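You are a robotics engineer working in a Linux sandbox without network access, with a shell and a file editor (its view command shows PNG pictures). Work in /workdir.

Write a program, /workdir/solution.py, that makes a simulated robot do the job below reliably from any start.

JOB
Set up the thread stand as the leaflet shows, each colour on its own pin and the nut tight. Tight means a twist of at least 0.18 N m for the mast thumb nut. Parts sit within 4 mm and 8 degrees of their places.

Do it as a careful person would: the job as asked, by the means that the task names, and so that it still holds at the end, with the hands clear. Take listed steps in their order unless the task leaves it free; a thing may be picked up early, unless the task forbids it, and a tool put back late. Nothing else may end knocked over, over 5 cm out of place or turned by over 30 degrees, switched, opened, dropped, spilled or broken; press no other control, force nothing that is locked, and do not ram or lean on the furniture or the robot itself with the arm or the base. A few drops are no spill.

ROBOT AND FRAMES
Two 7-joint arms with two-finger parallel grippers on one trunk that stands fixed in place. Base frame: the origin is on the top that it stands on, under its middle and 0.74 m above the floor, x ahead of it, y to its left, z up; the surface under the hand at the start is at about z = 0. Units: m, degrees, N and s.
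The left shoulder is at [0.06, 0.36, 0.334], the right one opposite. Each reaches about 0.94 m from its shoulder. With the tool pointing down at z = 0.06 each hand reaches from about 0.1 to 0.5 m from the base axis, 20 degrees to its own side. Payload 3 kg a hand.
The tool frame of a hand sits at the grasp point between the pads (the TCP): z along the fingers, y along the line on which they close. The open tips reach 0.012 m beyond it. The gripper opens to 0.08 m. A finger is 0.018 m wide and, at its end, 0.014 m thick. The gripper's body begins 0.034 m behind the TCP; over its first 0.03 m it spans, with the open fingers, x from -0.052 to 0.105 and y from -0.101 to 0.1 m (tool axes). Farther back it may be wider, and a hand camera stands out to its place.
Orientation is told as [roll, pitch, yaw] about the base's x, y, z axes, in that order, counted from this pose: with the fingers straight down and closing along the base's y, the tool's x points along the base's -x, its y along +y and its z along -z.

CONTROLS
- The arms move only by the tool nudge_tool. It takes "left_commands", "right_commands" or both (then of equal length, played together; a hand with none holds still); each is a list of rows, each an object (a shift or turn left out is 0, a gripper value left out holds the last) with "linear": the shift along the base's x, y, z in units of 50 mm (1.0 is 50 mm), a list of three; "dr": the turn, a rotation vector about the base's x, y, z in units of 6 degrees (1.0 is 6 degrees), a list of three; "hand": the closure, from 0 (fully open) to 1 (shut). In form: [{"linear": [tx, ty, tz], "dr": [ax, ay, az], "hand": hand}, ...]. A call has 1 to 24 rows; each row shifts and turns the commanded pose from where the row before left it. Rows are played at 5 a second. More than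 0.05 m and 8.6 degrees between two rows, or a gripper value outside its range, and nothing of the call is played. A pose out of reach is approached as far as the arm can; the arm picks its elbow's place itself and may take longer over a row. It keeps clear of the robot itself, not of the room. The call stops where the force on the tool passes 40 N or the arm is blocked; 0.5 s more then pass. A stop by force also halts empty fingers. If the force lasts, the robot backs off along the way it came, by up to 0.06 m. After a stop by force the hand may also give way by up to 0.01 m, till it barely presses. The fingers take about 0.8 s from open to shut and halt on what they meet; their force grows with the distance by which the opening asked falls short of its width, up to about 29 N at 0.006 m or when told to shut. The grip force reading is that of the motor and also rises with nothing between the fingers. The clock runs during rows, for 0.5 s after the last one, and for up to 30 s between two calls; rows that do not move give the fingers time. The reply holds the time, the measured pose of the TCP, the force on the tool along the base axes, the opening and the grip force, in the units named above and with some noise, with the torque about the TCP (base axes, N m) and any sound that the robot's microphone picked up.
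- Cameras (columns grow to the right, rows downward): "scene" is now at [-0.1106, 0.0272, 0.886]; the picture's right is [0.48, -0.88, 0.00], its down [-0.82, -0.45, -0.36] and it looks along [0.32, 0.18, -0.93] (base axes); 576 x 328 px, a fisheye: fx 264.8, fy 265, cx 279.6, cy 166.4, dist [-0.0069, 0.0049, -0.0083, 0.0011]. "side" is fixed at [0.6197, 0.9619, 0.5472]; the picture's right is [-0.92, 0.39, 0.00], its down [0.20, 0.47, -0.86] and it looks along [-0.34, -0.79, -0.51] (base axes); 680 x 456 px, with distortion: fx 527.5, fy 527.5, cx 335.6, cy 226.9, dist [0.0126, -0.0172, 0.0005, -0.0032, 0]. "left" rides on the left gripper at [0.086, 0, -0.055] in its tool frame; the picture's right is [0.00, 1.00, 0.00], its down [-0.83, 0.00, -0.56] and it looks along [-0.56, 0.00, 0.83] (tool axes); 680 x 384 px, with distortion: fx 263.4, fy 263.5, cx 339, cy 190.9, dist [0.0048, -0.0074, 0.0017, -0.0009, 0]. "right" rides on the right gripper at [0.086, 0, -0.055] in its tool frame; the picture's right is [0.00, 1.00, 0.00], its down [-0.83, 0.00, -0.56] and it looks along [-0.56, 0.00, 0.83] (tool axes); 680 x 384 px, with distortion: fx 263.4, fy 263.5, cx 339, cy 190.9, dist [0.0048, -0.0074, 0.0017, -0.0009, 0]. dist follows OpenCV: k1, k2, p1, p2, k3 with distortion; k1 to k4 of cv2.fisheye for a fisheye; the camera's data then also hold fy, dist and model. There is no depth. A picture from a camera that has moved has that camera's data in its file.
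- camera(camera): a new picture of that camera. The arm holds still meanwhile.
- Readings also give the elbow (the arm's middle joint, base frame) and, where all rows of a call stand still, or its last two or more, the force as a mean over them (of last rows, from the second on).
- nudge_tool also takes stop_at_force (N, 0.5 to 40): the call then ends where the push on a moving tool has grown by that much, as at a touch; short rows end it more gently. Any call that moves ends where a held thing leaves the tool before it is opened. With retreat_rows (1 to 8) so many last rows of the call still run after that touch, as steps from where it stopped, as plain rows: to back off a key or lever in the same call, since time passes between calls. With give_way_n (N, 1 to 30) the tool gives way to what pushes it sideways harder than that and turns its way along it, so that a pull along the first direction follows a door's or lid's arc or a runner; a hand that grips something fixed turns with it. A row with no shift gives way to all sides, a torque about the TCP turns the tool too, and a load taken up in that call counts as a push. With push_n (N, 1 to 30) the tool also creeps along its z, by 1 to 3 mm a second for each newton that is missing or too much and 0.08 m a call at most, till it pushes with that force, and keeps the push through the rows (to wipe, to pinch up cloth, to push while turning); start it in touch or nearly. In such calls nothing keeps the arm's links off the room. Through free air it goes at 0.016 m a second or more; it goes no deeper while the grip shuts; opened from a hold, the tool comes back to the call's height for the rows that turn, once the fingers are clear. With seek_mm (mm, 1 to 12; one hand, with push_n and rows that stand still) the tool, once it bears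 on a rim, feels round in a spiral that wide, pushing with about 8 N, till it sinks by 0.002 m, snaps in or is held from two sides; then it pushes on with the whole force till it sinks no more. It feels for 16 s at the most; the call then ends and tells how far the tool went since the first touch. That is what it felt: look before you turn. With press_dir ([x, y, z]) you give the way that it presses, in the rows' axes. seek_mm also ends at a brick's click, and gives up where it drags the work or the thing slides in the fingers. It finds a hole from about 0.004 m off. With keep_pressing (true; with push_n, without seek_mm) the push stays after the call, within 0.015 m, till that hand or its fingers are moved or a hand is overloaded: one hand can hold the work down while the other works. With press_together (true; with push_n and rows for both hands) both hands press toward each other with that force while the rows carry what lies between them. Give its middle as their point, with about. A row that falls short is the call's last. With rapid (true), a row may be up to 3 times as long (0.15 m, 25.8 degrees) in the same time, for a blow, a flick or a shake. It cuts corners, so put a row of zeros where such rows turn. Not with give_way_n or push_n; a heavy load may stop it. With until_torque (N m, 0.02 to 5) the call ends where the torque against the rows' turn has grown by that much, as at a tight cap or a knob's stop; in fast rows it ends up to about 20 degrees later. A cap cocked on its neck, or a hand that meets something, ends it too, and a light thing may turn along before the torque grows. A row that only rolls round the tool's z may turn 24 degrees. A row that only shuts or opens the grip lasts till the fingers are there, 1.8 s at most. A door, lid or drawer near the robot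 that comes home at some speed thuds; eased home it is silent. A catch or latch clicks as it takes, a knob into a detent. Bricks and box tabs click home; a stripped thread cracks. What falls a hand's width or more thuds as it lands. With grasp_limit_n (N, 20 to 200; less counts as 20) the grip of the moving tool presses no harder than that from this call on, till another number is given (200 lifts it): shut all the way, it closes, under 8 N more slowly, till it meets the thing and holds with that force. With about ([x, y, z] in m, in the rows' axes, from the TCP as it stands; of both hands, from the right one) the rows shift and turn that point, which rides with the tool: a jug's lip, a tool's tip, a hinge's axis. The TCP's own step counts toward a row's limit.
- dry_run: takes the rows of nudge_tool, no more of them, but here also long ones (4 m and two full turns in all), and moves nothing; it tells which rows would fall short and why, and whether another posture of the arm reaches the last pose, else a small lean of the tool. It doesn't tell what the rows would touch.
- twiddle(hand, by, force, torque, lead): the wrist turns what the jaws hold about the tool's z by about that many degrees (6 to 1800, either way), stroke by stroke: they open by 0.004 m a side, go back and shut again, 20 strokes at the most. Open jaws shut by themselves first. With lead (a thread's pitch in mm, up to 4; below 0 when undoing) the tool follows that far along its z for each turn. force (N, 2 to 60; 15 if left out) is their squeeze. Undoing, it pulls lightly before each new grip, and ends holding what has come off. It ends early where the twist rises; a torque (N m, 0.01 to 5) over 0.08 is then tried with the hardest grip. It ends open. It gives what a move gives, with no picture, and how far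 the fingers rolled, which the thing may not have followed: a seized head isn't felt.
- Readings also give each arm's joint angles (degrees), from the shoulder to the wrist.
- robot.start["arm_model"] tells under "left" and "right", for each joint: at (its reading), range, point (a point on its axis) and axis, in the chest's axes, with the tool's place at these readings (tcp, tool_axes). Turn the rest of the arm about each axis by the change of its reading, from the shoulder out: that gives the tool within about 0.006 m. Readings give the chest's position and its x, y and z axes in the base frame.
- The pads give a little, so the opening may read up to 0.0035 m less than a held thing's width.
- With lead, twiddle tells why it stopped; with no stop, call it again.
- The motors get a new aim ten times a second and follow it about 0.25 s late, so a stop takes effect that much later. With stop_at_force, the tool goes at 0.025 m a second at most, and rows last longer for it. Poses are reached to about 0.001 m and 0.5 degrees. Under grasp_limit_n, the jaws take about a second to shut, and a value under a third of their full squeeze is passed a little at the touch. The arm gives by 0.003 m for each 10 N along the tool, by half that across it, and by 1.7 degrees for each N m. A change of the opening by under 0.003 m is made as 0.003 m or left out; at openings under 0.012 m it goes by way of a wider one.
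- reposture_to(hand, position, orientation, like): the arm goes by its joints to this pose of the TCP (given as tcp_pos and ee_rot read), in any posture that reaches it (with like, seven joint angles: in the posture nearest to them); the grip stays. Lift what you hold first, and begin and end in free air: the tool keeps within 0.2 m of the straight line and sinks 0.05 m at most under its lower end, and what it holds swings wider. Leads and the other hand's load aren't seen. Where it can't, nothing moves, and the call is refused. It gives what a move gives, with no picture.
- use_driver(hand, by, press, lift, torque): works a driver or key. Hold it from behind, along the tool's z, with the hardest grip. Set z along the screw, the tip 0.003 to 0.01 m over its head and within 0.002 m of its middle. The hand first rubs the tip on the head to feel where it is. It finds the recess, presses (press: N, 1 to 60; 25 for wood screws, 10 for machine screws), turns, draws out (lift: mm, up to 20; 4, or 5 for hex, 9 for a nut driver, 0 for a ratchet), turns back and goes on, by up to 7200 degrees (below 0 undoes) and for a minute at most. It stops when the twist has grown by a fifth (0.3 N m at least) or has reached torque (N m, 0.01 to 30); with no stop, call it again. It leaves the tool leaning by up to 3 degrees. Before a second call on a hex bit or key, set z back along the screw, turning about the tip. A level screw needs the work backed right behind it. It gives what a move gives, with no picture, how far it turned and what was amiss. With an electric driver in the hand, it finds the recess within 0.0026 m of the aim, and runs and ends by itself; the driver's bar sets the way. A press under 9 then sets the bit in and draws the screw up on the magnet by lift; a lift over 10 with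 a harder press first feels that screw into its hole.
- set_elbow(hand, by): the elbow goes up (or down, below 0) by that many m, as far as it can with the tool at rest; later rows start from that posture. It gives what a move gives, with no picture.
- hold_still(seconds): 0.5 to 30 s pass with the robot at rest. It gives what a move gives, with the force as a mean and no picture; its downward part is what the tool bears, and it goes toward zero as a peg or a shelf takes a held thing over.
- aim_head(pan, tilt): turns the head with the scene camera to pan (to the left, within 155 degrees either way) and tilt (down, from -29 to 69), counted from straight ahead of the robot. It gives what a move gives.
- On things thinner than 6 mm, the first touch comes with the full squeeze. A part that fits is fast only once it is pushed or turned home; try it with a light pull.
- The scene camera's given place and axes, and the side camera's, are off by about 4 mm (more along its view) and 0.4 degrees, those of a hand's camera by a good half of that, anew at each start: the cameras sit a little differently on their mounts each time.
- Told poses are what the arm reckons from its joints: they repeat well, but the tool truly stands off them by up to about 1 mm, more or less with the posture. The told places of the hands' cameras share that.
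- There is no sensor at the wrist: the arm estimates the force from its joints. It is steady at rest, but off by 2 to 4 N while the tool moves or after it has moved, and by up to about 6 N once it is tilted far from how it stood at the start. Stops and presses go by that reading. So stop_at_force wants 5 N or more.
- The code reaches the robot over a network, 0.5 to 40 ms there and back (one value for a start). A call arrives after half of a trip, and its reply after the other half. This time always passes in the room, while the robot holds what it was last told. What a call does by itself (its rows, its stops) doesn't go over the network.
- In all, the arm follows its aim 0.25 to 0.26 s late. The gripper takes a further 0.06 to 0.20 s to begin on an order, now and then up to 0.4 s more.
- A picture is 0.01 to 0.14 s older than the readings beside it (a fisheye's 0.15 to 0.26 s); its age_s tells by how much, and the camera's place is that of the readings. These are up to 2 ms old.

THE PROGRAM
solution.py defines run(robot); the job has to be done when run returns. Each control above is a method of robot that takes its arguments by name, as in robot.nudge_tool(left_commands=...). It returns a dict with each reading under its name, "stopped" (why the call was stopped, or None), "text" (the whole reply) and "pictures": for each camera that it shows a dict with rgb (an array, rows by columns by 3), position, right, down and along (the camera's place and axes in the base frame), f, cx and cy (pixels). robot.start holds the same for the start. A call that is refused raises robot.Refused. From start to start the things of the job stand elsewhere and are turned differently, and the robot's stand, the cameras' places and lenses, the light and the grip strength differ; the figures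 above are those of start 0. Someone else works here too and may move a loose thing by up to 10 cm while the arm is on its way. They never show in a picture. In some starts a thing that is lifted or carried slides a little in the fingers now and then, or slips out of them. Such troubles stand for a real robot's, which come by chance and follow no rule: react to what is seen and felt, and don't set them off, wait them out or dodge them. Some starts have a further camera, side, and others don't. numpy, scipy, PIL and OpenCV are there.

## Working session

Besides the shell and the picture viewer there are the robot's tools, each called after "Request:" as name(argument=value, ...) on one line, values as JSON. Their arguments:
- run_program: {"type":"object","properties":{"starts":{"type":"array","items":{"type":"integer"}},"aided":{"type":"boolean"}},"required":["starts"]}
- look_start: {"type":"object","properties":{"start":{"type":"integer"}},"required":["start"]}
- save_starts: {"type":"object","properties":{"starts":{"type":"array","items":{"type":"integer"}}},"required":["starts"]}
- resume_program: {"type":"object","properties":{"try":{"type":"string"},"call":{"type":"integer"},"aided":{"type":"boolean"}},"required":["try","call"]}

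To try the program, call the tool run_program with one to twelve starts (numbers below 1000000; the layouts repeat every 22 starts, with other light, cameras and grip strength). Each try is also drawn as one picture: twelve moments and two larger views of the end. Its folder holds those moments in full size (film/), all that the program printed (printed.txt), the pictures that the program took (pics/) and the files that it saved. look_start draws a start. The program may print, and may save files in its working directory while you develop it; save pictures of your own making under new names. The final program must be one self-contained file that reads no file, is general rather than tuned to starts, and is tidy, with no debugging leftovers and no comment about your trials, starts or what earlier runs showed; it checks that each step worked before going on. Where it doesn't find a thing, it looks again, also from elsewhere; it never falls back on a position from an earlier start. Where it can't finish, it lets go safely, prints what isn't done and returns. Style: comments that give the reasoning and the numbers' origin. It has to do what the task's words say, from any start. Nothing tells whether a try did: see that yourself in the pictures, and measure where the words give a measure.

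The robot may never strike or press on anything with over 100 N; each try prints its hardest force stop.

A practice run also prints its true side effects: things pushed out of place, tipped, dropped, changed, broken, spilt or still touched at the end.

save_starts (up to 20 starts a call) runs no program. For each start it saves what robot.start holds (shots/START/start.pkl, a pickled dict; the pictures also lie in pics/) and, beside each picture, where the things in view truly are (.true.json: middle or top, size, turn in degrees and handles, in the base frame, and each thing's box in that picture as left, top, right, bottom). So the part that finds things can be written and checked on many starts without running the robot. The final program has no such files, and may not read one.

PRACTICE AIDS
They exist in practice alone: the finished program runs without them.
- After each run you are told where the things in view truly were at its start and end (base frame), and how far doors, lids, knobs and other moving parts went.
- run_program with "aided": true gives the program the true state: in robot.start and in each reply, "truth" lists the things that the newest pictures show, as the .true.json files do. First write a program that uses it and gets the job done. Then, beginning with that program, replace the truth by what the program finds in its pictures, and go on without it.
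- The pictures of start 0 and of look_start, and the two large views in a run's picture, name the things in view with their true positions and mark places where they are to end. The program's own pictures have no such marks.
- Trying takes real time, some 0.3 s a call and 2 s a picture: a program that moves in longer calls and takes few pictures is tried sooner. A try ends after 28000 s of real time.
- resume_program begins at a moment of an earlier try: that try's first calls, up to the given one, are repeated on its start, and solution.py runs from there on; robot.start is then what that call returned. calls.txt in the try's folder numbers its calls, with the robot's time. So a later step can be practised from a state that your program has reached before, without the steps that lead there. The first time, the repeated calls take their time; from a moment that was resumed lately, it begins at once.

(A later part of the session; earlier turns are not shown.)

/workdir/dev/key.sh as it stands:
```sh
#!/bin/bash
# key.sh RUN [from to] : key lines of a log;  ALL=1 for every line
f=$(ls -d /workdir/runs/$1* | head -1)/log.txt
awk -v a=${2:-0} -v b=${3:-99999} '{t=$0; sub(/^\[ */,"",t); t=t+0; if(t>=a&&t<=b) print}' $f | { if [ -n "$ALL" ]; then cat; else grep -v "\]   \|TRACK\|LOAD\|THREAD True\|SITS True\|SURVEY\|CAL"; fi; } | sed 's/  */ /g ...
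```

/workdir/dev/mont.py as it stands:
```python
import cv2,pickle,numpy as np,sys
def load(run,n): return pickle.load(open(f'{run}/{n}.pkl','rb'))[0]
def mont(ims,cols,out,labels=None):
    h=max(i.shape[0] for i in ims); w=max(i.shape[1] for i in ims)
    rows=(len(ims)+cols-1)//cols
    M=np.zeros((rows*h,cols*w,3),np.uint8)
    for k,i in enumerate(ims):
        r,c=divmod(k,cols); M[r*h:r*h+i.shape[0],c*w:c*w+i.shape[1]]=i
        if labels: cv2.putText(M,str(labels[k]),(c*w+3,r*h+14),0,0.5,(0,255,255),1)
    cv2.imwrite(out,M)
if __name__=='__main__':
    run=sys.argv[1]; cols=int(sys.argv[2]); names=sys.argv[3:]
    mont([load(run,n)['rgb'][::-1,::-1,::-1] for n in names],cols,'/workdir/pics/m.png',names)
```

```bash
cd /workdir/dev; cat src/7_grips.py src/8_rig.py
```

```text
# ----------------------------------------------------------- grips and seats

# Where the fingers take a part: (height of the TCP on its axis, width there, cost), in mm.
# Deep grips come first, since they leave room for a part to slide.
GRIPS = {PAD: [(14, 58, 0)], HOLDER: [(37, 36, 0), (46, 34, 1.5), (52, 33, 3)],
         CONE: [(92, 49, 0), (117, 29, 1), (70, 54, 1.5)], MAST: [(191, 10, 0), (150, 14, 1)],
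         ARM: [(8, 20, 0), (12, 20, 1)], SPACER: [(14.5, 24, 0)], NUT: [(15.5, 25, 0)]}
LYING_GRIPS = {HOLDER: [(28, 38, 0)], MAST: [(160, 14, 0), (135, 14, 1)], SPACER: [(9, 24, 0)], NUT: [(11.5, 25, 0)]}
SPINS = {MAST: 4, ARM: 2}  # a square part is taken across its flats; a round one from any side
LEANS = (0, 10, -10, 20, -20, 32, -32, 45, -45, 60, -60, 75, -75, 90, -90, 110, -110, 135, -135)
TIPS = {shape: (0, 10, -10, 20, -20) for shape in (HOLDER, SPACER, NUT)}  # these topple only beyond 38 degrees


class Seat:
    """Where a part belongs, in the frame of what carries it (mm).

    entry is the height over the seat at which the part meets its pin or hole, and drop
    how far it may slide by itself if the hand can't follow. play is the miss that still enters.
    """

    def __init__(self, name, shape, carrier, place, entry, drop, play, degrees=0):
        self.name, self.shape, self.carrier, self.part = name, shape, carrier, None
        self.local = pose(np.array(place) * MM, about_z(degrees * DEG))
        self.entry, self.drop, self.play = np.array([entry, drop, play]) * MM


def leaflet():
    """The seats in the leaflet's steps. Seen from the FRONT label, the cones are black and white
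    in front and green and khaki behind; the lower arm serves black and khaki."""
    pins = {'black': (-1, 1), 'white': (-1, -1), 'green': (1, 1), 'khaki': (1, -1)}
    pins = {colour: np.array(side) * PIN_PITCH for colour, side in pins.items()}
    on_pad = PLATE_TOP + 10
    return [
        [Seat(f'pad for {colour}', PAD, BASE, [*pin, PLATE_TOP], PIN_TOP - PLATE_TOP, 48, 2.5)
         for colour, pin in pins.items()],
        [Seat(f'holder for {colour}', HOLDER, BASE, [*pin, on_pad], PIN_TOP - on_pad, 12, 1.8)
         for colour, pin in pins.items()],
        [Seat('mast', MAST, BASE, [0, 0, PLATE_TOP], 46 - PLATE_TOP, 0, 2.5, degrees=45)],
        [Seat(f'{colour} cone', CONE, BASE, [*pin, on_pad], PIN_TOP - on_pad, 0, 5) for colour, pin in pins.items()],
        [Seat('lower guide arm', ARM, MAST, [0, 0, 176], 44, 12, 2.5, degrees=90)],
        [Seat('spacer', SPACER, MAST, [0, 0, 182], 38, 6, 2.5)],
        [Seat('upper guide arm', ARM, MAST, [0, 0, 200], 20, 0, 2.5)],
        [Seat('nut', NUT, MAST, [0, 0, 206], 14, 0, 1.4)]]


def spins(count):
    return [pose(axes=about_z(2 * np.pi * index / count)) for index in range(count)]


def grips(part):
    """For each grip: its cost, the tool's pose in the part's frame, the part's width there,
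    and the tool poses that take the part so."""
    upright = tilt(part.pose) < 40 * DEG
    table = GRIPS[part.shape] if upright else LYING_GRIPS.get(part.shape, GRIPS[part.shape])
    holds = [(cost + abs(abs(lean) - (0 if upright else 45)) / 15,
              pose(UP * height * MM, about_y(lean * DEG) @ TOOL_DOWN), width * MM)
             for height, width, cost in table for lean in LEANS if abs(lean) <= 60 or not upright]
    return [(cost, hold, width, [part.pose @ spin @ hold for spin in spins(SPINS.get(part.shape, 36))])
            for cost, hold, width in sorted(holds, key=lambda grip: grip[0])]


def any_grips(part):
    """The same for a small part that is only to be moved: by its sides or by its ends, however it
    lies. The fingertips have to reach below its middle."""
    holds, along = [], np.arctan2(*part.pose[1::-1, 0 if part.shape is ARM else 2])
    for lean in LEANS[:9]:
        for yaw in (quarter + askew for quarter in range(0, 360, 90) for askew in (0, 12, -12)):
            for back in np.array([0, 5, 9]) * MM:
                axes = about_z(along + yaw * DEG) @ about_y(lean * DEG) @ TOOL_DOWN
                tool = pose(part.middle - back * axes[:, 2], axes)
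                hold = inverse(part.pose) @ tool
                width = np.ptp(part.shape.bulk @ hold[:3, 1])
                if width < 0.062:
                    holds.append((abs(lean) / 15 + back / (5 * MM) + bool(yaw % 90), hold, width, [tool]))
    return sorted(holds, key=lambda grip: grip[0])


def centred(shape, hold):
    """The hold after the jaws have shut: they draw the part to their middle."""
    if abs(hold[2, 1]) > 0.5:  # held by its ends
        return shifted(hold, UP * (shape.height / 2 - hold[2, 3]))
    return shifted(hold, -hold[:3, 1] * (hold[:2, 1] @ hold[:2, 3]))


def standing_poses(spot):
    return [pose(spot) @ spin for spin in spins(12)]


def lying_poses(part, spot):
    """The part at the spot as it lies now, facing any way."""
    lying = shifted(part.pose, -np.r_[part.middle[:2], lowest(part)])
    return [frame @ lying for frame in standing_poses(spot)]


def opening(width):
    return min(0.08, width + 0.011)


def usable(tool):
    """The fingers point downward, and close about level."""
    return tool[2, 2] < -np.cos(65 * DEG) and abs(tool[2, 1]) < np.sin(22 * DEG)


def hand_options(world, tools, gap, solids, rise_by=0.0, floor=0.0, most_lift=6 * MM, aslant=False):
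    """Those tool poses that leave the hand room, down to them from straight above or, if that is
    allowed, along the fingers. A pose is raised as far as the table asks, and by up to rise_by
    for other things."""
    cloud, options = hand_points(gap), []
    for tool in filter(usable, tools):
        points = carry(tool, cloud)
        lift = max(0, 2 * MM - min(room_left(points[None], world.floors)[0], points[:, 2].min() - floor))
        if lift > most_lift + rise_by:
            continue
        cost, rise = np.inf, 0
        for extra in np.arange(lift, max(lift, rise_by) + MM / 2, 2 * MM):
            if extra / (30 * MM) > cost:
                break
            room = room_left((points + UP * extra)[None], solids)[0]
            if room > SNUG:
                cost, rise = min((cost, rise), (3 * ramp(room, 7 * MM, SNUG) + extra / (30 * MM), extra))
        cost += 2.5 * inside(points[::8], world.cloths).any()
        slants = [(0, UP), (1, tool[:3, 2] / tool[2, 2])][:1 + (aslant and tool[2, 2] > -np.cos(8 * DEG))]
        for more, slant in slants if cost < np.inf else ():
            room = room_left(points + UP * rise + np.array([0.015, 0.04, 0.08])[:, None, None] * slant, solids).min()
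            if room > SNUG:
                options.append(Option(cost + more + 2 * ramp(room, 12 * MM, SNUG) + lift / (3 * MM),
                                      shifted(tool, UP * rise), slant))
    return options


def pick_options(world, part, tools, width):
    on_slats = part.shape is ARM and lowest(part) > SLAT_TOP - 3 * MM
    lying_mast = part.shape is MAST and tilt(part.pose) > 40 * DEG  # the fingertips' corners will do for it
    return hand_options(world, tools, opening(width), world.obstacles(), floor=max(0, lowest(part) - 7 * MM * on_slats),
                        most_lift=(12 if lying_mast else 6) * MM, aslant=part.shape is not MAST or lying_mast)


def place_options(world, part, goals, hold, width, drop, tips=(0,)):
    """Tool poses that put the part, held so, at one of the goal poses; or tipped by one of some
    angles, from which it falls square by itself."""
    options, solids = [], world.obstacles(part)
    for tip in tips:
        tipped = pose(axes=turn(hold[:3, 1] * tip * DEG))
        tipped = shifted(tipped, -UP * carry(tipped, part.shape.bulk)[:, 2].min() * (tip != 0))
        found = hand_options(world, [goal @ tipped @ hold for goal in goals], opening(width), solids, rise_by=drop)
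        options += [option._replace(cost=option.cost + abs(tip) / 8) for option in found]
    return options


# --------------------------------------------------------------------- moves

TOUCH = 7  # N; the force reading is off by up to 4 N in motion
LENS, GAZE = np.array([0.086, 0, -0.055]), unit(np.array([-0.56, 0, 0.83]))  # of a hand camera


class Mishap(Exception):
    """A step didn't go as planned; it may be tried again."""


def viewpoint(target, away, yaw=0, pitch=0):
    """The tool pose whose camera looks at the target; at a pitch of 34 degrees it looks straight down."""
    axes = about_z(yaw * DEG) @ about_y(pitch * DEG) @ TOOL_DOWN
    return pose(np.array(target) - axes @ (LENS + away * GAZE), axes)


def rows_along(poses):
    shifts = np.diff(poses[:, :3, 3], axis=0) / 0.05
    turns = turn_of(poses[1:, :3, :3] @ poses[:-1, :3, :3].swapaxes(1, 2)) / (6 * DEG)
    return [{'linear': shift, 'dr': swing} for shift, swing in zip(shifts.tolist(), turns.tolist())]


class Rig:
    """The robot. One hand works at a time, while the other is parked."""

    def __init__(self, robot):
        self.robot, self.readings = robot, robot.start
        self.world = World(robot.start)
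        self.cameras = {hand: Camera() for hand in HANDS}
        self.hand, self.parked = None, {}
        self.load, self.width = None, None  # the part in the hand, and its width between the fingers
        self.grasp, self.hold = None, None  # the tool's pose in its frame: when it was taken, and now

    @property
    def tool(self):
        axes = Rotation.from_euler('xyz', self.readings[f'{self.hand}_ee_rot'], degrees=True).as_matrix()
        return pose(self.readings[f'{self.hand}_tcp_pos'], axes @ TOOL_DOWN)

    @property
    def gap(self):
        return self.readings[f'{self.hand}_finger_gap']

    @property
    def cloud(self):
        """The points of the hand and its load, in the tool's frame."""
        points = hand_points(self.gap)
        return np.r_[points, carry(inverse(self.hold), self.load.shape.bulk)] if self.load else points

    def posture(self, hand):
        return np.radians(self.readings[f'{hand}_joint angles']) * self.world.arms[hand].signs

    def planner(self):
        return Planner(self.world, self.hand, self.posture(other_hand(self.hand)), self.load)

    def shun(self, postures):
        self.world.shun(self.hand, postures, self.posture(other_hand(self.hand)))

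    def call(self, control, **arguments):
        """Use a control of the robot; returns why it was stopped, or None."""
        try:
            self.readings = getattr(self.robot, control)(**arguments)
        except self.robot.Refused as refusal:
            if 'like' in arguments:
                self.shun(strides(self.posture(self.hand), np.radians(arguments['like']) * self.world.arms[self.hand].signs, 0.2))
            raise Mishap(f'{control} was refused: {refusal}') from refusal
        if self.load:
            self.load.pose = self.tool @ inverse(self.hold)
        return self.readings['stopped']

    def nudge(self, rows, **options):
        return self.act('nudge_tool', **{f'{self.hand}_commands': rows}, **options)

    def act(self, control, **arguments):
        """The same, and see that the load is still there."""
        stopped = self.call(control, **arguments)
        if self.load and stopped:
            self.call('hold_still', seconds=1.2)  # jaws that have lost their load need this long to shut
        # They may have shut on a pin or on the mast's tenon instead; or on a cone's neck, which still holds it.
        if self.load and self.gap < min(0.65 * self.width, 0.02):
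            part = self.load
            self.release()
            self.world.forget(part)
            raise Mishap(f'the {part.shape.name} has slipped out of the fingers')
        return stopped

    def move(self, poses, **options):
        """Go through the poses and let the arm settle. The rows are counted from the measured
        pose, which takes out what friction has left of the last move."""
        for first in range(0, len(poses), 20):
            path = np.r_[[self.tool], leg(self.tool, poses[first], 0.045), poses[first + 1:first + 20]]
            stopped = self.nudge(rows_along(path)[:22] + [{}] * 2, **options)
            if stopped:
                return stopped
            if distance(self.tool, path[-1]) > 8 * MM:
                self.shun(self.posture(self.hand)[None])
                raise Mishap(f'the {self.hand} arm fell short')
        return None

    def go_straight(self, goal):
        stopped = distance(self.tool, goal) > 3 * MM and self.move(leg(self.tool, goal))
        if stopped:
            raise Mishap(f'the {self.hand} arm was stopped: {stopped}')

    def feel_to(self, goal, step=0.03, force=TOUCH):
        """Go straight and slowly, up to a touch; shorter steps touch more gently. True if it got there."""
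        return not self.move(leg(self.tool, goal, step), stop_at_force=force)

    def set_gap(self, gap):
        if abs(gap - self.gap) > 2 * MM:
            self.nudge([{'hand': float(np.clip(1 - gap / 0.08, 0, 1))}, {}, {}])

    def release(self):
        self.load = None
        self.set_gap(opening(self.width))

    def cross(self, postures):
        arm = self.world.arms[self.hand]
        for posture, tool in zip(postures, arm.tools(postures)):
            angles = Rotation.from_matrix(tool[:3, :3] @ TOOL_DOWN).as_euler('xyz', degrees=True)
            stopped = self.act('reposture_to', hand=self.hand, position=tool[:3, 3].tolist(),
                               orientation=angles.tolist(), like=np.degrees(posture * arm.signs).tolist())
            if stopped:
                raise Mishap(f'the {self.hand} arm was stopped: {stopped}')

    def within_reach(self, goal):
        rows = rows_along(np.r_[[self.tool], leg(self.tool, goal)])
        return 'fall short' not in self.robot.dry_run(**{f'{self.hand}_commands': rows})['text']

    def approach(self, options, level=0.0, extra_cost=None):
        """Go to the station of the best of these options, and return its pose."""
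        for _ in range(3):  # where the controller has kept the arm from a way, another is planned
            margins = self.world.margins.copy()
            try:
                return self.try_approach(options, level, extra_cost)
            except Mishap:
                if (margins == self.world.margins).all():
                    raise
        raise Mishap(f'the {self.hand} arm is kept from going there')

    def try_approach(self, options, level, extra_cost):
        planner, cloud = self.planner(), self.cloud
        extra_cost = extra_cost or (lambda posture: 0.1 * abs(posture - self.posture(self.hand)).sum())
        stances = sorted(planner.stances(options, cloud, level), key=lambda way: way[0] + extra_cost(way[2]))
        for _, index, posture in stances[:6]:
            goal, top = options[index].tool, station(options[index], cloud, level)
            here, high = planner.way_out(self.posture(self.hand), self.tool, cloud)
            route = planner.route(here, planner.way_out(posture, top, cloud)[0], cloud)
            if route is not None:
                self.go_straight(high)
                self.cross(route)
                self.go_straight(top)
                if distance(top, goal) < MM or self.within_reach(goal):
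                    return goal
        raise Mishap(f'the {self.hand} arm finds no way there')

    def go_to_any(self, tools):
        """Go to the first of these poses in free air that can be reached."""
        solids = np.r_[self.world.obstacles(self.load), LOOSE[None]]
        free = np.flatnonzero(room_left(carry(np.array(tools), self.cloud), solids) > ROOMY)
        self.approach([Option(0.4 * rank, tools[index], UP) for rank, index in enumerate(free)])

    def park(self):
        side = 1 if self.hand == 'left' else -1
        self.go_to_any([pose([x, side * y, z], TOOL_DOWN) for z in (0.3, 0.34) for x in (0.38, 0.44) for y in (0.5, 0.45)])
        self.parked[self.hand] = self.posture(self.hand)

    def use(self, hand):
        if hand != self.hand:
            self.hand = other_hand(hand)
            self.park()
            self.hand = hand

    def look(self):
        picture = self.robot.camera(camera=self.hand)['pictures'][self.hand]
        return View(picture, self.cameras[self.hand], self.tool, self.gap)
```

```bash
cd /workdir/dev; cat src/9b_job.py
```

```text
# ------------------------------------------------------------------- the job

HOVER = 0.012  # a part is aimed from this far over its pin
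# Where to try, in units of a seat's play along the tool's x and y. The camera judges x worst.
MISSES = [(0, 0), (1, 0), (-1, 0), (2, 0), (-2, 0), (0, 1), (0, -1)]
SHORT = 7 * MM  # a part may stop so far short on its pin: the fingertips reach 4 mm below a guide arm
STARTED = 5 * MM  # the nut is on its thread once it is so far down the stud
LET_FALL = 6 * MM  # the most that a part is let fall onto the table
GOOD_ENOUGH = 3.3  # the cost of a plan that needs no bettering
TWIST, LEAST_TWIST = 0.3, 0.22  # N m: asked for, and accepted; the job wants 0.18

Plan = namedtuple('Plan', 'cost way hand part width takes seat goals tips')


class Unfinished(Exception):
    """The job can't go on."""


class Job(Watch):
    def __init__(self, robot):
        super().__init__(robot)
        self.tried = Counter()  # a way that has failed gives way to others
        self.origin = None  # where the load was taken from
        self.tight = False

    # ---- choosing what to do

    def effort(self, hand, part, options, cloud, level=0.0):
        """The cost of this hand's best stance for one of the options; infinite if it has none."""
        idle = other_hand(hand)
        planner = Planner(self.world, hand, self.parked.get(idle, self.posture(idle)), part)
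        stances = planner.stances(options, cloud, level)
        return stances[0][0] if stances else np.inf

    def best_plan(self, part, holds, seat, goals, tips=(0,), to_beat=np.inf):
        """The cheapest way to take the part in one of the holds and put it at one of the goal poses."""
        best, (drop, level) = None, (seat.drop, goals[0][2, 3] + seat.entry) if seat else (LET_FALL, 0)
        for cost, hold, width, tools in holds:
            if cost + 1 > to_beat:
                break
            takes = pick_options(self.world, part, tools, width)
            puts = takes and place_options(self.world, part, goals, hold, width, drop, tips)
            cloud = np.r_[hand_points(width)[::5], carry(inverse(hold), part.shape.bulk)]
            for hand in HANDS if puts else ():
                way = part.shape, *np.round(part.middle[:2] / 0.04), hand, round(cost, 2), width
                across = ramp(part.middle[1] * (1 if hand == 'right' else -1), 0.05, 0.35)  # into the other arm's half
                total = cost + 1.5 * self.tried[way] + 0.3 * (hand != self.hand) + 3 * across
                if total < to_beat:
                    total += self.effort(hand, part, takes, cloud)
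                if total < to_beat:
                    total += self.effort(hand, part, puts, cloud, level)
                if total < to_beat:
                    best, to_beat = Plan(total, way, hand, part, width, takes, seat, goals, tips), total
        return best

    def poses_on(self, seat):
        return [self.place_of(seat) @ spin for spin in spins(SPINS.get(seat.shape, 36))]

    def direct_plan(self, part, seat, to_beat=np.inf):
        holds = grips(part)
        if seat.shape is NUT:  # it is turned about the tool's own axis
            holds = [grip for grip in holds if grip[1][2, 2] < -0.999]
        return self.best_plan(part, holds, seat, self.poses_on(seat), to_beat=to_beat)

    def pairs(self, seats):
        """Which loose parts may go to which of these seats."""
        parts = self.loose(seats[0].shape)
        if seats[0].shape is not CONE:
            return [(part, seats[0]) for part in parts]
        which, where = linear_sum_assignment([[thread_misfit(part, seat.name) for seat in seats] for part in parts])
        return [(parts[index], seats[other]) for index, other in zip(which, where)]

    def choose(self, seats):
        """The easiest part first: that clears the way for the others. If there is no other way, the
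        hand may brush the bin or the dish, which are light and give way by those few mm; and at the
        bottom of a move, it is left to the controller how near the robot's own parts it may come."""
        pairs, best = self.pairs(seats), None
        for self.world.brush in (0, 4 * MM, 8 * MM, 12 * MM):
            for part, seat in pairs:
                best = self.direct_plan(part, seat, best.cost if best else np.inf) or best
                if best and best.cost < GOOD_ENOUGH:
                    break
            for part, seat in pairs:
                best = best or self.staging_plan(part, seat)
            if best:
                return best
        # The least sure one may lie otherwise than it seemed to: it is sought anew.
        self.world.forget(min((part for part, _ in pairs), key=lambda part: part.score))
        raise Mishap(f'no way is found to take a {seats[0].shape.name}')

    def free_spots(self, part):
        """Places on the mast's board or on the bare table beside it, the roomiest first."""
        base, board = self.known(BASE)[0], self.world.floors[1:]
        spots = np.array([(x, y, 0.0) for x in np.arange(0.2, 0.53, 0.02)
                          for y in np.arange(self.world.rest.pose[1, 3] - 0.08, base.pose[1, 3] + 0.05, 0.02)])
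        off_board = plane_distances(spots, board)[:, 0, [0, 1, 3, 4]].max(axis=1)
        spots[:, 2] = np.where(off_board < 0, BOARD_TOP, 0)
        spots = spots[abs(off_board) > part.shape.radius + 0.01]
        room = plane_distances(spots + UP * 4 * MM, self.world.obstacles(part)).max(axis=2).min(axis=1)
        off_shoulder = cdist(spots[:, :2], [arm.shoulder[:2] for arm in self.world.arms.values()]).min(axis=1)
        cramped = ramp(off_shoulder, 0.34, 0.31)  # there the elbow can't fold enough for a hand that points down
        order = np.argsort(-np.minimum(room, 0.1) + 0.1 * np.hypot(spots[:, 0] - 0.38, spots[:, 1]) + 0.05 * cramped)
        chosen = []
        for spot in spots[order][room[order] > part.shape.radius + 0.015]:
            if all(np.linalg.norm(spot - other) > 0.05 for other in chosen):
                chosen.append(spot)
        return chosen[:6]

    def righting_plan(self, part, spot):
        """Stand the part up at the spot; or, from its head, lay it on its side there."""
        if tilt(part.pose) > 150 * DEG and part.shape in FALLEN:
            sides = [shifted(side, spot) for side in resting_poses(part.shape, FALLEN[part.shape][:1])]
            return self.best_plan(part, grips(part), None, [side @ spin for side in sides[::2] for spin in spins(2)])
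        return self.best_plan(part, grips(part), None, standing_poses(spot), TIPS.get(part.shape, (0,)))

    def staging_plan(self, part, seat):
        """A part that no one grip brings to its seat is first put down where one does. If it
        can't be stood up at once, it is laid in the open, facing a way from which it can."""
        def cost_from(frame, planner, aim):
            real, part.pose = part.pose, frame
            onward, part.pose = planner(part, aim), real
            return onward.cost if onward else np.inf

        if tilt(part.pose) < 40 * DEG and not self.best_plan(part, grips(part), None, [part.pose]):
            return None  # it can't even be lifted and put back
        spots = []
        for spot in self.free_spots(part):
            if cost_from(pose(spot), self.direct_plan, seat) < np.inf:
                spots.append(spot)
                plan = self.righting_plan(part, spot)
                if plan:
                    return plan
        holds = [grip for grip in any_grips(part) if pick_options(self.world, part, grip[3], grip[2])]
        for spot in spots if holds else ():
            goals = np.array(lying_poses(part, spot))
            costs = np.array([cost_from(goal, self.righting_plan, spot) for goal in goals])
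            plan = costs.min() < np.inf and self.best_plan(part, holds, None, goals[costs < costs.min() + 2])
            if plan:
                return plan
        return None

    # ---- taking and putting

    def take(self, plan):
        """Look from the station and again from just over the part, so that a part that is being
        moved shows as two pictures that disagree; then grip it and lift it."""
        part, planned = plan.part, plan.part.pose
        top = carry(planned, part.shape.bulk)[:, 2].max()
        self.use(plan.hand)
        self.width = plan.width
        self.release()
        hold = inverse(planned) @ self.approach(plan.takes, level=top)
        views, above = [], self.tool
        for last in (False, True):
            if not views or not inside(carry(self.tool, LENS[None]), self.world.cloths)[0]:
                views.append(self.look())
                self.watch(views[-1])
            others = self.in_view(part)
            if distance(part.pose, planned) < 6 * MM:
                settle(part, views, others, self.world)
            moved = distance(part.pose, planned) > 6 * MM or angle_between(part.pose[:3, 2], planned[:3, 2]) > 6 * DEG
            newest, shown = support(part, views[-1:], others, slack=2)
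            if part.score < (FOUND if moved else GONE) or (shown > 0.3 and newest < GONE / 2):
                self.world.forget(part)
                raise Mishap(f'a {part.shape.name} is not where it was')
            tool = part.pose @ hold  # a part that tilts a little more than it seemed to may take the hand too low
            tool = shifted(tool, UP * max(0, 1.5 * MM - room_left(carry(tool[None], self.cloud), self.world.floors)[0]))
            room = room_left(carry(leg(self.tool, tool, 0.015), self.cloud), self.world.obstacles(part)).min()
            if moved or room < 0:
                raise Mishap(f'things have changed round a {part.shape.name}')
            goal = tool if last else between(tool, above, ramp(top + 0.024, tool[2, 3], above[2, 3]))
            if not self.feel_to(goal, 0.01) and distance(self.tool, goal) > 3 * MM:
                raise Mishap(f'the hand met something on its way down to a {part.shape.name}')
        self.set_gap(0)
        if abs(self.gap - plan.width) > 0.25 * plan.width + 3 * MM:
            self.release()
            raise Mishap(f'the jaws did not get hold of a {part.shape.name}')
        self.load, self.grasp = part, centred(part.shape, inverse(part.pose) @ self.tool)
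        self.hold, self.origin = self.grasp, part.pose
        if not self.feel_to(shifted(self.tool, above[:3, 3] - tool[:3, 3]), force=20):
            raise Mishap(f'the {part.shape.name} does not come free')

    def put_down(self, goals, tips):
        part = self.load
        tool = self.approach(place_options(self.world, part, goals, self.hold, self.width, LET_FALL, tips))
        view = self.look()
        view.screens = np.r_[view.screens, part.solids()]
        self.watch(view)
        if room_left(carry(leg(self.tool, tool, 0.015), self.cloud), self.world.obstacles(part)).min() < 0:
            raise Mishap('the spot is no longer free')
        self.feel_to(shifted(tool, UP * 0.015))
        self.feel_to(shifted(tool, -UP * 2 * MM), 2 * MM)
        self.release()
        if tilt(part.pose) < 30 * DEG:  # it falls square onto its foot
            part.pose = levelled(part.pose)
        part.pose = shifted(part.pose, UP * (lowest(Part(part.shape, goals[0])) + SAG - lowest(part)))
        self.feel_to(shifted(self.tool, UP * 0.03))

    def aimed(self, seat, end, height, miss=(0, 0)):
        """The tool pose that holds the load at a height over its seat; end tells how it is turned."""
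        tool = self.carrier(seat).pose @ at_height(end, seat.local[2, 3] + height) @ self.hold
        across = tool[:3, 1] * [1, 1, 0]
        return shifted(tool, seat.play * (miss[0] * np.cross(UP, across) + miss[1] * across))

    def look_from_aside(self, seat):
        """The load hides its pin, so the first picture is taken from a step aside."""
        here, solids = self.tool, self.world.obstacles(self.load)
        asides = [shifted(here, here[:3, 1] * [1, 1, 0] * step) for step in (0.03, -0.03, 0.015, -0.015, 0)]
        room = room_left(carry(np.array(asides), self.cloud), solids)
        self.feel_to(asides[np.minimum(room, 0.01).argmax()])
        view = self.look_at_load()
        self.watch(view)
        self.track(seat, [view])
        self.feel_to(here)
        return view

    def aim(self, seat, end, aside):
        """Hover over the pin till a picture shows load and pin in line."""
        for _ in range(4):
            hover = self.aimed(seat, end, seat.entry + HOVER)
            if np.linalg.norm((hover - self.tool)[:2, 3]) > 0.015:
                raise Mishap(f'the seat of the {seat.name} has moved')
            if not self.feel_to(at_height(hover, max(hover[2, 3], self.tool[2, 3]))) or not self.feel_to(hover):
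                raise Mishap(f'the {seat.name} met something over its seat')
            self.track(seat, [aside, self.look_at_load()])
            if distance(self.aimed(seat, end, seat.entry + HOVER), self.tool) < 2 * MM:
                return
        raise Mishap(f'the {seat.name} does not come to rest over its seat')

    def height_over(self, seat):
        return (inverse(self.place_of(seat)) @ self.load.pose)[2, 3]

    def lower(self, seat, height, step, **options):
        """Go along the seat's axis till the load is at this height over it."""
        shift = self.place_of(seat)[:3, 2] * (height - self.height_over(seat))
        self.move(leg(self.tool, shifted(self.tool, shift), step), **options)

    def thread(self, seat, end, miss):
        """Lower the load onto its pin, as far as the hand can follow. False if it has met the rim instead."""
        self.feel_to(self.aimed(seat, end, seat.entry + 3 * MM, miss), 3 * MM)
        self.lower(seat, seat.entry - 5 * MM, 2 * MM, stop_at_force=TOUCH)
        if seat.shape is NUT:
            return self.start_thread(seat)
        least = end[2, 3] - seat.local[2, 3]
        for options in ({'stop_at_force': TOUCH}, {'stop_at_force': 12, 'give_way_n': 3}):  # if it binds, the pin guides the hand
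            if least + SHORT < self.height_over(seat) < seat.entry - 2 * MM:
                self.lower(seat, least - MM, 4 * MM, **options)
        return self.height_over(seat) < least + SHORT

    def start_thread(self, seat):
        """A light push while it turns centres the nut on the stud's tip and starts the thread."""
        spare = self.world.arms[self.hand].limits[1, 6] - self.posture(self.hand)[6] - 15 * DEG
        rows = int(np.clip(spare / (12 * DEG), 1, 20))
        self.nudge([{'dr': [0, 0, -2]}] * rows, push_n=5)
        if self.height_over(seat) < seat.entry - STARTED:
            return True
        self.lower(seat, seat.entry + HOVER, 0.01, stop_at_force=TOUCH)
        self.nudge([{'dr': [0, 0, 2]}] * rows)
        return False

    def bring(self, seat):
        """Take the load to its seat and lower it on."""
        part = self.load
        options = place_options(self.world, part, self.poses_on(seat), self.hold, self.width, seat.drop)
        wound_back = (lambda posture: posture[6]) if seat.shape is NUT else None
        tool = self.approach(options, level=self.place_of(seat)[2, 3] + seat.entry, extra_cost=wound_back)
        end = inverse(self.carrier(seat).pose) @ tool @ inverse(self.hold)
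        aside = self.look_from_aside(seat)
        for miss in MISSES:
            self.aim(seat, end, aside)
            if self.thread(seat, end, miss):
                return
            print(f'The {seat.name} has met the rim of its seat.')
        self.feel_to(shifted(self.tool, UP * HOVER))
        raise Mishap(f'the {seat.name} does not go on')

    def put_on(self, seat):
        part = self.load
        try:
            self.bring(seat)
        except Mishap as mishap:
            if self.load or np.linalg.norm((part.pose - self.place_of(seat))[:2, 3]) > 0.008 or seat.shape is NUT:
                raise
            print(f'It may have fallen into place: {mishap}.')
            self.world.parts.append(self.world.lost.pop(part.shape))
        self.release()
        seat.part = part
        if seat.shape is NUT:
            self.tighten(seat)
        self.check(seat)

    def tighten(self, seat):
        """Run the nut down stroke by stroke, with the tool on the stud's axis, up to the twist."""
        place = self.place_of(seat)
        height = (inverse(place) @ seat.part.pose)[2, 3] + GRIPS[NUT][0][0] * MM
        self.feel_to(pose(place[:3, 3] + height * place[:3, 2], self.tool[:3, :3]))
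        for _ in range(8):  # a call makes about 2.5 turns, and the stud has 6 left
            stopped = self.call('twiddle', hand=self.hand, by=1800, lead=1.0, torque=TWIST) or ''
            slipping = re.search(r'at about ([0-9.]+) N m', stopped)
            self.tight = 'rose to the torque' in stopped or bool(slipping) and float(slipping[1]) >= LEAST_TWIST
            if self.tight or 'nothing' in stopped:
                break
        self.set_gap(0.05)

    def check(self, seat):
        """Draw the hand off and see that the part is home; if not, it counts as loose again."""
        part, place = seat.part, self.place_of(seat)
        part.pose = place
        top = place[2, 3] + max(seat.entry, part.shape.height)
        self.feel_to(at_height(self.tool, max(self.tool[2, 3], top + 0.024)), force=12)
        views = [self.look()]
        self.track(seat, views)
        if not self.sits(seat, views):
            views += self.views_round(place[:3, 3], 0.22)
            self.track(seat, views)
            if not self.sits(seat, views):
                seat.part = None
                if part.score < FOUND:
                    self.world.forget(part)
                raise Mishap(f'the {seat.name} is not home')

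    # ---- the whole

    def set_aside(self):
        """Put the load down on a free spot, standing if the grip allows it or else as it hangs; or back."""
        part = self.load
        spots = self.free_spots(part)
        for goals, tips in ([(standing_poses(spot), TIPS.get(part.shape, (0,))) for spot in spots]
                            + [(lying_poses(part, spot), (0,)) for spot in spots] + [([self.origin], (0,))]):
            try:
                self.put_down(goals, tips)
            except Mishap as mishap:
                print(f'Elsewhere: {mishap}.')
            if not self.load:
                return
        raise Unfinished(f'there is nowhere to put the {part.shape.name}')

    def deliver(self, plan):
        for tries_left in (2, 1, 0):
            try:
                return self.put_on(plan.seat) if plan.seat else self.put_down(plan.goals, plan.tips)
            except Mishap as mishap:
                if not self.load or not tries_left:
                    raise
                print(f'Once more: {mishap}.')
        return None

    def do_step(self, seats):
        for _ in range(10 + 4 * len(seats)):
            wanting = [seat for seat in seats if seat.part is None]
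            if not wanting:
                return
            try:
                self.world.margins[:] = MARGINS
                if self.astray:
                    self.hunt_stand()
                shape = wanting[0].shape
                self.hunt(shape, len(wanting) if shape is CONE else 1)  # the colours are told apart by comparing them
                plan = self.choose(wanting)
                self.tried[plan.way] += 1
                self.take(plan)
                self.deliver(plan)
            except Mishap as mishap:
                print(f'Once more: {mishap}.')
                if self.load:
                    self.set_aside()
        if any(seat.part is None for seat in seats):
            raise Unfinished('the tries are used up')

    def do(self):
        self.survey()
        for seats in self.steps:
            self.do_step(seats)

    def finish(self):
        """Let go of any load, get both hands clear, and say what isn't done."""
        for action in (self.set_aside, self.park):
            try:
                if self.load or action == self.park:
                    action()
            except (Unfinished, Mishap) as reason:
                print(f'At the end: {reason}.')
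        left = [seat.name for seat in self.seats if seat.part is None] + ['tightening the nut'] * (not self.tight)
        print(f'Not done: {", ".join(left)}.' if left else 'The thread stand is set up, and its nut is tight.')


def run(robot):
    job = Job(robot)
    try:
        job.do()
    except (Unfinished, Mishap) as reason:
        print(f'Stopping: {reason}.')
    job.finish()
```

```bash
cd /workdir/dev; cat tools.py | head -120; cat /tmp/s84.py; cat dbg.py; ls ../runs | tail -8
```

```text
import pickle,sys,time
sys.path.insert(0,'/workdir/dev');sys.path.insert(0,'/workdir')
from lib import *
from mont import mont
np.set_printoptions(precision=1,suppress=True,linewidth=170)
MOUNT=pose([.086,0,-.055],turn(turn_of(np.c_[[0,1,0],[-.83,0,-.56],[-.56,0,.83]])))
def view(run,name,cam,gap=.08):
    p=pickle.load(open(f'/workdir/runs/{run}/{name}.pkl','rb'))[0]
    told=pose(p['position'],turn(turn_of(np.c_[p['right'],p['down'],p['along']])))
    return View(p,cam,told@inverse(MOUNT),gap)
def P(shape,x,y,z=0,yaw=0): return Part(shape,pose(np.array([x,y,z])*MM,about_z(yaw*DEG)))
def desc(p): return f"{p.shape.name} {(p.pose[:3,3]*1e3)} tilt {tilt(p.pose)/DEG:.1f} yaw {heading(p.pose)/DEG:.1f}"
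def overlay(v,parts,others=(),size=330,crop=True):
    uvs=[];cols=[]
    for p in parts:
        pts,n,off,cl,sh=matches(p,v,2,in_the_way(p,v,list(others)+list(parts)))
        if len(pts): uvs.append(v.pixels(carry(inverse(v.pose),pts)));cols+= [(0,255,0) if c>.5 and abs(o)<.8 else (0,0,255) for o,c in zip(off,cl)]
    uv=np.concatenate(uvs) if uvs else np.zeros((0,2))
    if crop and len(uv):
        c=(uv.min(0)+uv.max(0))/2; sc=size/((uv.max(0)-uv.min(0)).max()*1.15+10); sz=(size,size)
    else: c=np.array([340,192]);sc=1;sz=(680,384)
    A=np.array([[-sc,0,sz[0]/2+sc*c[0]],[0,-sc,sz[1]/2+sc*c[1]]])
    im=cv2.warpAffine(np.clip(v.image,0,255).astype(np.uint8)[...,::-1].copy(),A,sz,flags=cv2.INTER_CUBIC)
    for a,col in zip(uv@A[:,:2].T+A[:,2],cols): cv2.circle(im,tuple(np.round(a*16).astype(int)),16 if crop else 8,col,-1,cv2.LINE_AA,4)
    return im
def save(ims,cols,labels=None): mont(ims,cols,'/workdir/pics/m.png',labels)
import glob,re
SH={s.name:s for s in (BASE,MAST,ARM,PAD,HOLDER,CONE,SPACER,NUT)}
class Run:
    """Looks of a try made with dbg.py: r=Run('016_start4'); v,parts,load,L=r[19]"""
    def __init__(s,name):
        s.dir=glob.glob(f'/workdir/runs/{name}*')[0];s.L={};f=open(s.dir+'/looks.pkl','rb')
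        try:
            while True: l=pickle.load(f);s.L[l['n']]=l
        except EOFError: pass
        s.files=sorted((p for p in glob.glob(s.dir+'/pics/*.png') if not p.split('/')[-1].startswith('000')),key=lambda p:int(p.split('/')[-1].split('_')[0]));s.cams={h:Camera() for h in HANDS}
    def __getitem__(s,n):
        l=s.L[n];cam=s.cams[l['hand']];cam.offset=l['offset'].copy();cam.gains=l['gains']
        v=View(dict(l['pic'],rgb=cv2.imread(s.files[n-1])[...,::-1].copy()),cam,l['tool'],l['gap']);v.n=n
        parts=[Part(SH[a],p) for a,p,_ in l['parts']];load=next((p for p,x in zip(parts,l['parts']) if x[2]),None)
        return v,parts,load,l
def world_of(r,n):
    """World as it was at look n of a Run."""
    s=int(r.dir.split('start')[-1]);w=World(pickle.load(open(f'/workdir/shots/{s%22}/start.pkl','rb')))
    first=next(k for k in sorted(r.L) if any(a=='mast' for a,_,_ in r.L[k]['parts']))
    w.furnish([Part(MAST,p) for a,p,_ in r.L[first]['parts'] if a=='mast'][0]);w.parts=r[n][1];return w
def calibrated(r,ns):
    vs=[r[n][0] for n in ns]
    for h in HANDS: r.cams[h].offset=[l for l in r.L.values() if l['hand']==h][-1]['offset'].copy()
    return vs
def job_at(r,n):
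    """A Job without a robot, as it was at look n; parts within 8 mm of a seat count as seated."""
    j=Job.__new__(Job);j.world=world_of(r,n);j.steps=leaflet();j.seats=[a for b in j.steps for a in b];j.cameras=r.cams
    j.load=next((p for p,x in zip(j.world.parts,r.L[n]['parts']) if x[2]),None)
    for s in j.seats:
        if j.known(s.carrier):
            s.part=next((p for p in j.known(s.shape) if p is not j.load and np.linalg.norm((p.pose-j.place_of(s))[:3,3])<.008),None)
    return j
from tools import *
r=Run('031_start84')
j=job_at(r,44);j.hand='left';j.tried=Counter();j.parked={}
f=open(r.dir+'/postures.pkl','rb');P_=[]
try:
    while True: P_.append(pickle.load(f))
except EOFError: pass
h,q,o,_,_=P_[118];j.parked={h:q,other_hand(h):o}
h2=[p for p in P_[:118] if p[0]=='right'][-1];j.parked['left']=h2[2]
j.posture=lambda hand:j.parked[hand]
j.world.parts=[p for p in j.world.parts if not (tilt(p.pose)>15*DEG)]
j.world.parts+=[P(PAD,108,-205,.5),P(CONE,108,222,.5)]
seat=[s for s in j.seats if not s.part][0]
p=j.loose(PAD)[0]


# ======== DEBUG ========
import pickle, time, builtins, traceback
np.set_printoptions(precision=1, suppress=True, linewidth=200)
_J = []
def _t(): return f"[{_J[0].readings['time_s']:6.1f} {time.process_time():4.0f} c{_N[0]} p{_N[1]}]"
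_N = [0, 0]
def print(*a): builtins.print(_t(), *a, flush=True)
def _log(*a):
    with open('log.txt', 'a') as f: builtins.print(_t(), *a, file=f)
_p = print
def print(*a): _p(*a); _log('>>>', *a)
def _d(p): return f"{p.shape.name} {p.pose[:3,3]*1e3} tilt {tilt(p.pose)/DEG:.1f} yaw {heading(p.pose)/DEG:.1f} s{p.score:.2f}"
def _rooms(s, qs): return ((s.world.self_room(s.hand, qs, s.posture(other_hand(s.hand))).min(axis=1)+s.world.margins-MARGINS)*1e3).round()
def _keep(s, q, what):
    with open('postures.pkl', 'ab') as f: pickle.dump((s.hand, q, s.posture(other_hand(s.hand)), s.gap, what), f)
_call = Rig.call
def call(s, control, **k):
    t = s.readings['time_s']; q = s.posture(s.hand); _N[0] += 1
    try: r = _call(s, control, **k)
    except Mishap as e:
        like = np.radians(k['like']) * s.world.arms[s.hand].signs if 'like' in k else q
        _log('REFUSED', control, s.hand, str(e)[25:], np.array(k.get('position', [0]))*1e3, 'q', np.degrees(like).round(), 'rooms', _rooms(s, strides(q, like, .2))); _keep(s, like, 'refused'); raise
    x = ''
    if control == 'reposture_to':
        like = np.radians(k['like']) * s.world.arms[s.hand].signs
        x = f"dq {np.degrees(like-q).round()} err {np.degrees(abs(like-s.posture(s.hand)).max()):.1f} rooms {_rooms(s, strides(q, like, .2))}"
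    else: x = ' '.join(f'{a}={b}' for a, b in k.items() if 'commands' not in a)
    R = s.readings; _keep(s, s.posture(s.hand), 'ok')
    if 'short' in R['text'] or 'reach' in R['text']: _log('SHORT', 'q', np.degrees(s.posture(s.hand)).round(), _rooms(s, s.posture(s.hand)[None]), [l for l in R['text'].split('\n') if 'short' in l or 'reach' in l]); _keep(s, s.posture(s.hand), 'short')
    _log(f"  {control[:5]} {s.hand[0]} {R['time_s']-t:.1f}s {s.tool[:3,3]*1e3} {np.array(R[s.hand+'_ee_rot'])} F{np.array(R[s.hand+'_ft_force'])} gap {s.gap*1e3:.1f} {x}", (r or '')[:200 if control == 'twiddle' else 70], *re.findall(r'heard.*', R['text']))
    return r
Rig.call = call
_look = Rig.look
def look(s):
    rep = s.robot.camera(camera=s.hand); _N[1] += 1; _N[0] += 1
    pic = rep['pictures'][s.hand]
    v = View(pic, s.cameras[s.hand], s.tool, s.gap); v.n = _N[1]
    with open('looks.pkl', 'ab') as f:
        pickle.dump(dict(n=_N[1], hand=s.hand, tool=s.tool, gap=s.gap, offset=v.camera.offset, gains=v.camera.gains, pic={a: b for a, b in pic.items() if a != 'rgb'},
                     parts=[(p.shape.name, p.pose, p is s.load) for p in s.world.parts], hold=s.hold, truth=rep.get('truth')), f)
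    _log('  look', _N[1]); s._truth = rep.get('truth')
    return v
Rig.look = look
def _err(s, p):
    ts = [t for t in (s._truth or []) if p.shape.name.split()[-1] == t['name'].split()[-1]]
    if not ts: return ''
    m = p.middle if p.shape is not BASE else p.pose[:3, 3] + UP * .045
    t = min(ts, key=lambda t: np.linalg.norm(m - t['centre']))
    return f"ERR {(m - t['centre'])*1e3} tt {t['tilt']} ty {t['yaw']}"
def _wrap(cls, name, after):
    old = getattr(cls, name)
    def new(s, *a, **k):
        r = old(s, *a, **k); after(s, r, *a); return r
    setattr(cls, name, new)
_wrap(Watch, 'survey', lambda s, r: [_log('SURVEY', _d(p), np.median(p.tints, axis=0)*100 if p.tints else '') for p in s.world.parts] and print('survey', len(s.world.parts), 'parts'))
_wrap(Watch, 'calibrate', lambda s, r, *a: _log('CAL', *[(c.offset[:3]*1e3, c.offset[3:]/DEG*10) for c in s.cameras.values()], _d(s.known(BASE)[0]), _err(s, s.known(BASE)[0])))
_wrap(Watch, 'track', lambda s, r, seat, v: _log('TRACK', [x.n for x in v], _d(s.known(BASE)[0]), _err(s, s.known(BASE)[0]), '|', _d(s.known(MAST)[0]) + _err(s, s.known(MAST)[0]) if seat.carrier is MAST else ''))
_wrap(Watch, 'look_at_load', lambda s, r: _log('LOAD', r.n, f'{s.load.score:.2f}', 'hold', s.hold[:3,3]*1e3, turn_of(s.hold[:3,:3].T @ s._h0[:3,:3])/DEG, 'moved', (inverse(s.hold)[:3,3]-inverse(s._h0)[:3,3])*1e3, _err(s, s.load)))
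_wrap(Watch, 'sits', lambda s, r, seat, v: _log('SITS', r, [x.n for x in v], _d(seat.part), 'off', (inverse(s.place_of(seat)) @ _F[0])[:3,3]*1e3, _err(s, seat.part)))
_wrap(Job, 'choose', lambda s, r, seats: _log('PLAN', r.hand, _d(r.part), '->', r.seat.name if r.seat else 'STAGE', f'cost {r.cost:.1f}'))
_wrap(Job, 'thread', lambda s, r, seat, *a: _log('THREAD', r, f'height {s.height_over(seat)*1e3:.1f} entry {seat.entry*1e3:.0f}'))
def _took(s, r, plan): s._h0 = s.hold; _log('TOOK', _d(s.load), f'gap {s.gap*1e3:.1f} lean {180-tilt(s.hold)/DEG:.0f}')
_wrap(Job, 'take', _took)
_watch = Watch.watch
def watch(s, v):
    b = [(p, p.pose) for p in s.world.parts]; _watch(s, v)
    for p, T in b:
        if distance(p.pose, T) > 1e-4 and p is not s.load: _log('MOVED', _d(p), f'by {distance(p.pose, T)*1e3:.0f}')
Watch.watch = watch
_F = [None]; _bf = best_fit
def best_fit(part, *a, **k):
    r = _bf(part, *a, **k); _F[0] = part.pose; return r
_init = Rig.__init__
def init(s, robot): _init(s, robot); _J[:] = [s]
Rig.__init__ = init
_run = run
def run(robot):
    try: _run(robot)
    except Exception: print(traceback.format_exc())
    print('END')
_wrap(Watch, 'find_mast', lambda s, r, v: _log('MAST', [(_d(m), _err(s, m)) for m in s.known(MAST)]))
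031_start87
031_start95
032_start104
032_start105
032_start106
032_start113
032_start96
032_start98
```

```bash
cd /workdir/dev; W=170 ./key.sh 032_start98 | tail -50
```

```text
[ 348.8 91 c193 p48] PLAN right holder [ 421.7 -208.9 8.6] tilt 0.0 yaw 0.0 s0.99 -> holder for black cost 1.8
[ 360.1 92 c200 p50] MOVED holder [ 373.3 -233.4 9. ] tilt 0.1 yaw 0.2 s0.75 by 52
[ 360.1 92 c200 p50] >>> Once more: things have changed round a holder.
[ 360.1 93 c200 p50] PLAN right holder [ 373.3 -233.4 9. ] tilt 0.1 yaw 0.2 s0.75 -> holder for black cost 2.3
[ 377.5 93 c208 p52] TOOK holder [ 373.3 -233.2 122.6] tilt 0.0 yaw 0.2 s0.80 gap 35.6 lean 0
[ 402.9 95 c223 p55] PLAN right holder [ 416.7 -289. 8.6] tilt 0.0 yaw -0.0 s0.98 -> holder for white cost 2.7
[ 421.8 95 c231 p57] TOOK holder [ 416.5 -288.9 124.3] tilt 0.1 yaw -0.0 s0.84 gap 36.1 lean 10
[ 446.2 98 c246 p60] PLAN right holder [ 486.7 -258.7 8.7] tilt 0.0 yaw -0.1 s0.93 -> holder for green cost 2.3
[ 468.0 98 c255 p62] TOOK holder [ 486.9 -257.7 123.4] tilt 0.1 yaw -0.1 s0.75 gap 35.9 lean 0
[ 491.3 102 c269 p65] PLAN right holder [ 398.1 -375.2 8.9] tilt 0.1 yaw 0.1 s0.95 -> holder for khaki cost 4.7
[ 513.2 102 c278 p67] TOOK holder [ 397.3 -375. 124.1] tilt 0.3 yaw 0.3 s0.91 gap 35.6 lean 10
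[ 538.9 103 c293 p70] PLAN right mast [ 482.8 -344.8 8.4] tilt 0.1 yaw -0.0 s0.77 -> mast cost 3.9
[ 555.8 103 c304 p72] TOOK mast [ 483.5 -345.8 70.7] tilt 0.1 yaw 0.0 s0.73 gap 9.9 lean 0
[ 583.6 118 c322 p76] PLAN left cone [378.8 105.5 8.8] tilt 0.1 yaw 0.8 s0.91 -> green cone cost 4.2
[ 620.0 118 c336 p78] TOOK cone [378.6 105.8 68.2] tilt 0.2 yaw 0.5 s0.82 gap 47.6 lean 0
[ 645.1 129 c351 p81] PLAN left cone [482.3 202.5 9.3] tilt 0.1 yaw 0.6 s0.76 -> white cone cost 4.1
[ 670.3 130 c361 p83] TOOK cone [482. 202.9 69.1] tilt 0.0 yaw 0.5 s0.79 gap 47.3 lean 0
[ 694.9 138 c376 p86] PLAN right cone [ 89.7 168. 0.9] tilt 0.1 yaw 0.4 s0.95 -> black cone cost 6.9
[ 713.7 138 c384 p86] REFUSED reposture_to right it found no way there; nothing moved [ 89.7 168.2 160.1] q [ 56. 14. 30. 131. -11. 37. -16.] rooms [213. 8. 129. 14.]
[ 713.7 138 c384 p86] >>> Once more: the right arm finds no way there.
[ 713.7 145 c384 p86] PLAN right cone [ 89.7 168. 0.9] tilt 0.1 yaw 0.4 s0.95 -> black cone cost 7.0
[ 734.1 145 c391 p88] TOOK cone [ 89.1 167.6 70.1] tilt 0.1 yaw 0.3 s0.85 gap 47.6 lean 20
[ 741.2 146 c395 p88] >>> Once more: the cone has slipped out of the fingers.
[ 757.5 156 c408 p91] PLAN left cone [281.2 145.4 40.5] tilt 94.7 yaw 158.0 s0.79 -> black cone cost 4.4
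[ 786.4 157 c416 p93] TOOK cone [281.5 145. 178.2] tilt 95.5 yaw 157.7 s0.77 gap 48.6 lean 45
[ 812.6 161 c431 p96] PLAN left cone [257.7 241.4 9.2] tilt 0.2 yaw -0.8 s0.82 -> khaki cone cost 7.1
[ 833.2 161 c441 p98] TOOK cone [257.1 241.1 72.3] tilt 0.2 yaw -0.5 s0.71 gap 48.1 lean 32
[ 861.4 163 c458 p101] PLAN left guide arm [320.1 311.4 16.1] tilt 0.1 yaw 0.0 s0.93 -> lower guide arm cost 5.3
[ 885.2 163 c469 p103] TOOK guide arm [320.3 311.8 153.6] tilt 0.1 yaw 0.0 s0.81 gap 19.8 lean 20
[ 909.5 166 c484 p106] PLAN right spacer [ 320.3 -403.1 8.6] tilt 0.0 yaw 0.1 s0.88 -> spacer cost 6.8
[ 937.5 166 c497 p108] TOOK spacer [ 319.5 -402.7 145.6] tilt 0.0 yaw 0.1 s0.86 gap 21.8 lean 32
[ 960.9 167 c513 p111] PLAN left guide arm [319.9 361.2 16.3] tilt 0.1 yaw 0.0 s0.92 -> upper guide arm cost 7.6
[ 984.5 168 c524 p113] TOOK guide arm [320.5 360.5 150.3] tilt 0.0 yaw 0.1 s0.89 gap 19.5 lean 20
[1006.1 169 c539 p116] >>> Once more: no way is found to take a nut.
[1027.2 171 c553 p119] >>> Once more: no way is found to take a nut.
[1040.6 174 c562 p122] >>> Once more: no way is found to take a nut.
[1054.4 177 c571 p125] >>> Once more: no way is found to take a nut.
[1068.0 179 c580 p128] >>> Once more: no way is found to take a nut.
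[1081.6 182 c589 p131] >>> Once more: no way is found to take a nut.
[1095.1 184 c598 p134] >>> Once more: no way is found to take a nut.
[1108.5 187 c607 p137] >>> Once more: no way is found to take a nut.
[1121.9 189 c616 p140] >>> Once more: no way is found to take a nut.
[1135.5 192 c625 p143] >>> Once more: no way is found to take a nut.
[1149.2 194 c634 p146] >>> Once more: no way is found to take a nut.
[1162.6 197 c643 p149] >>> Once more: no way is found to take a nut.
[1176.2 200 c652 p152] >>> Once more: no way is found to take a nut.
[1189.8 202 c661 p155] >>> Once more: no way is found to take a nut.
[1189.8 202 c661 p155] >>> Stopping: the tries are used up.
[1194.9 202 c662 p155] >>> Not done: nut, tightening the nut.
[1194.9 202 c662 p155] >>> END
```

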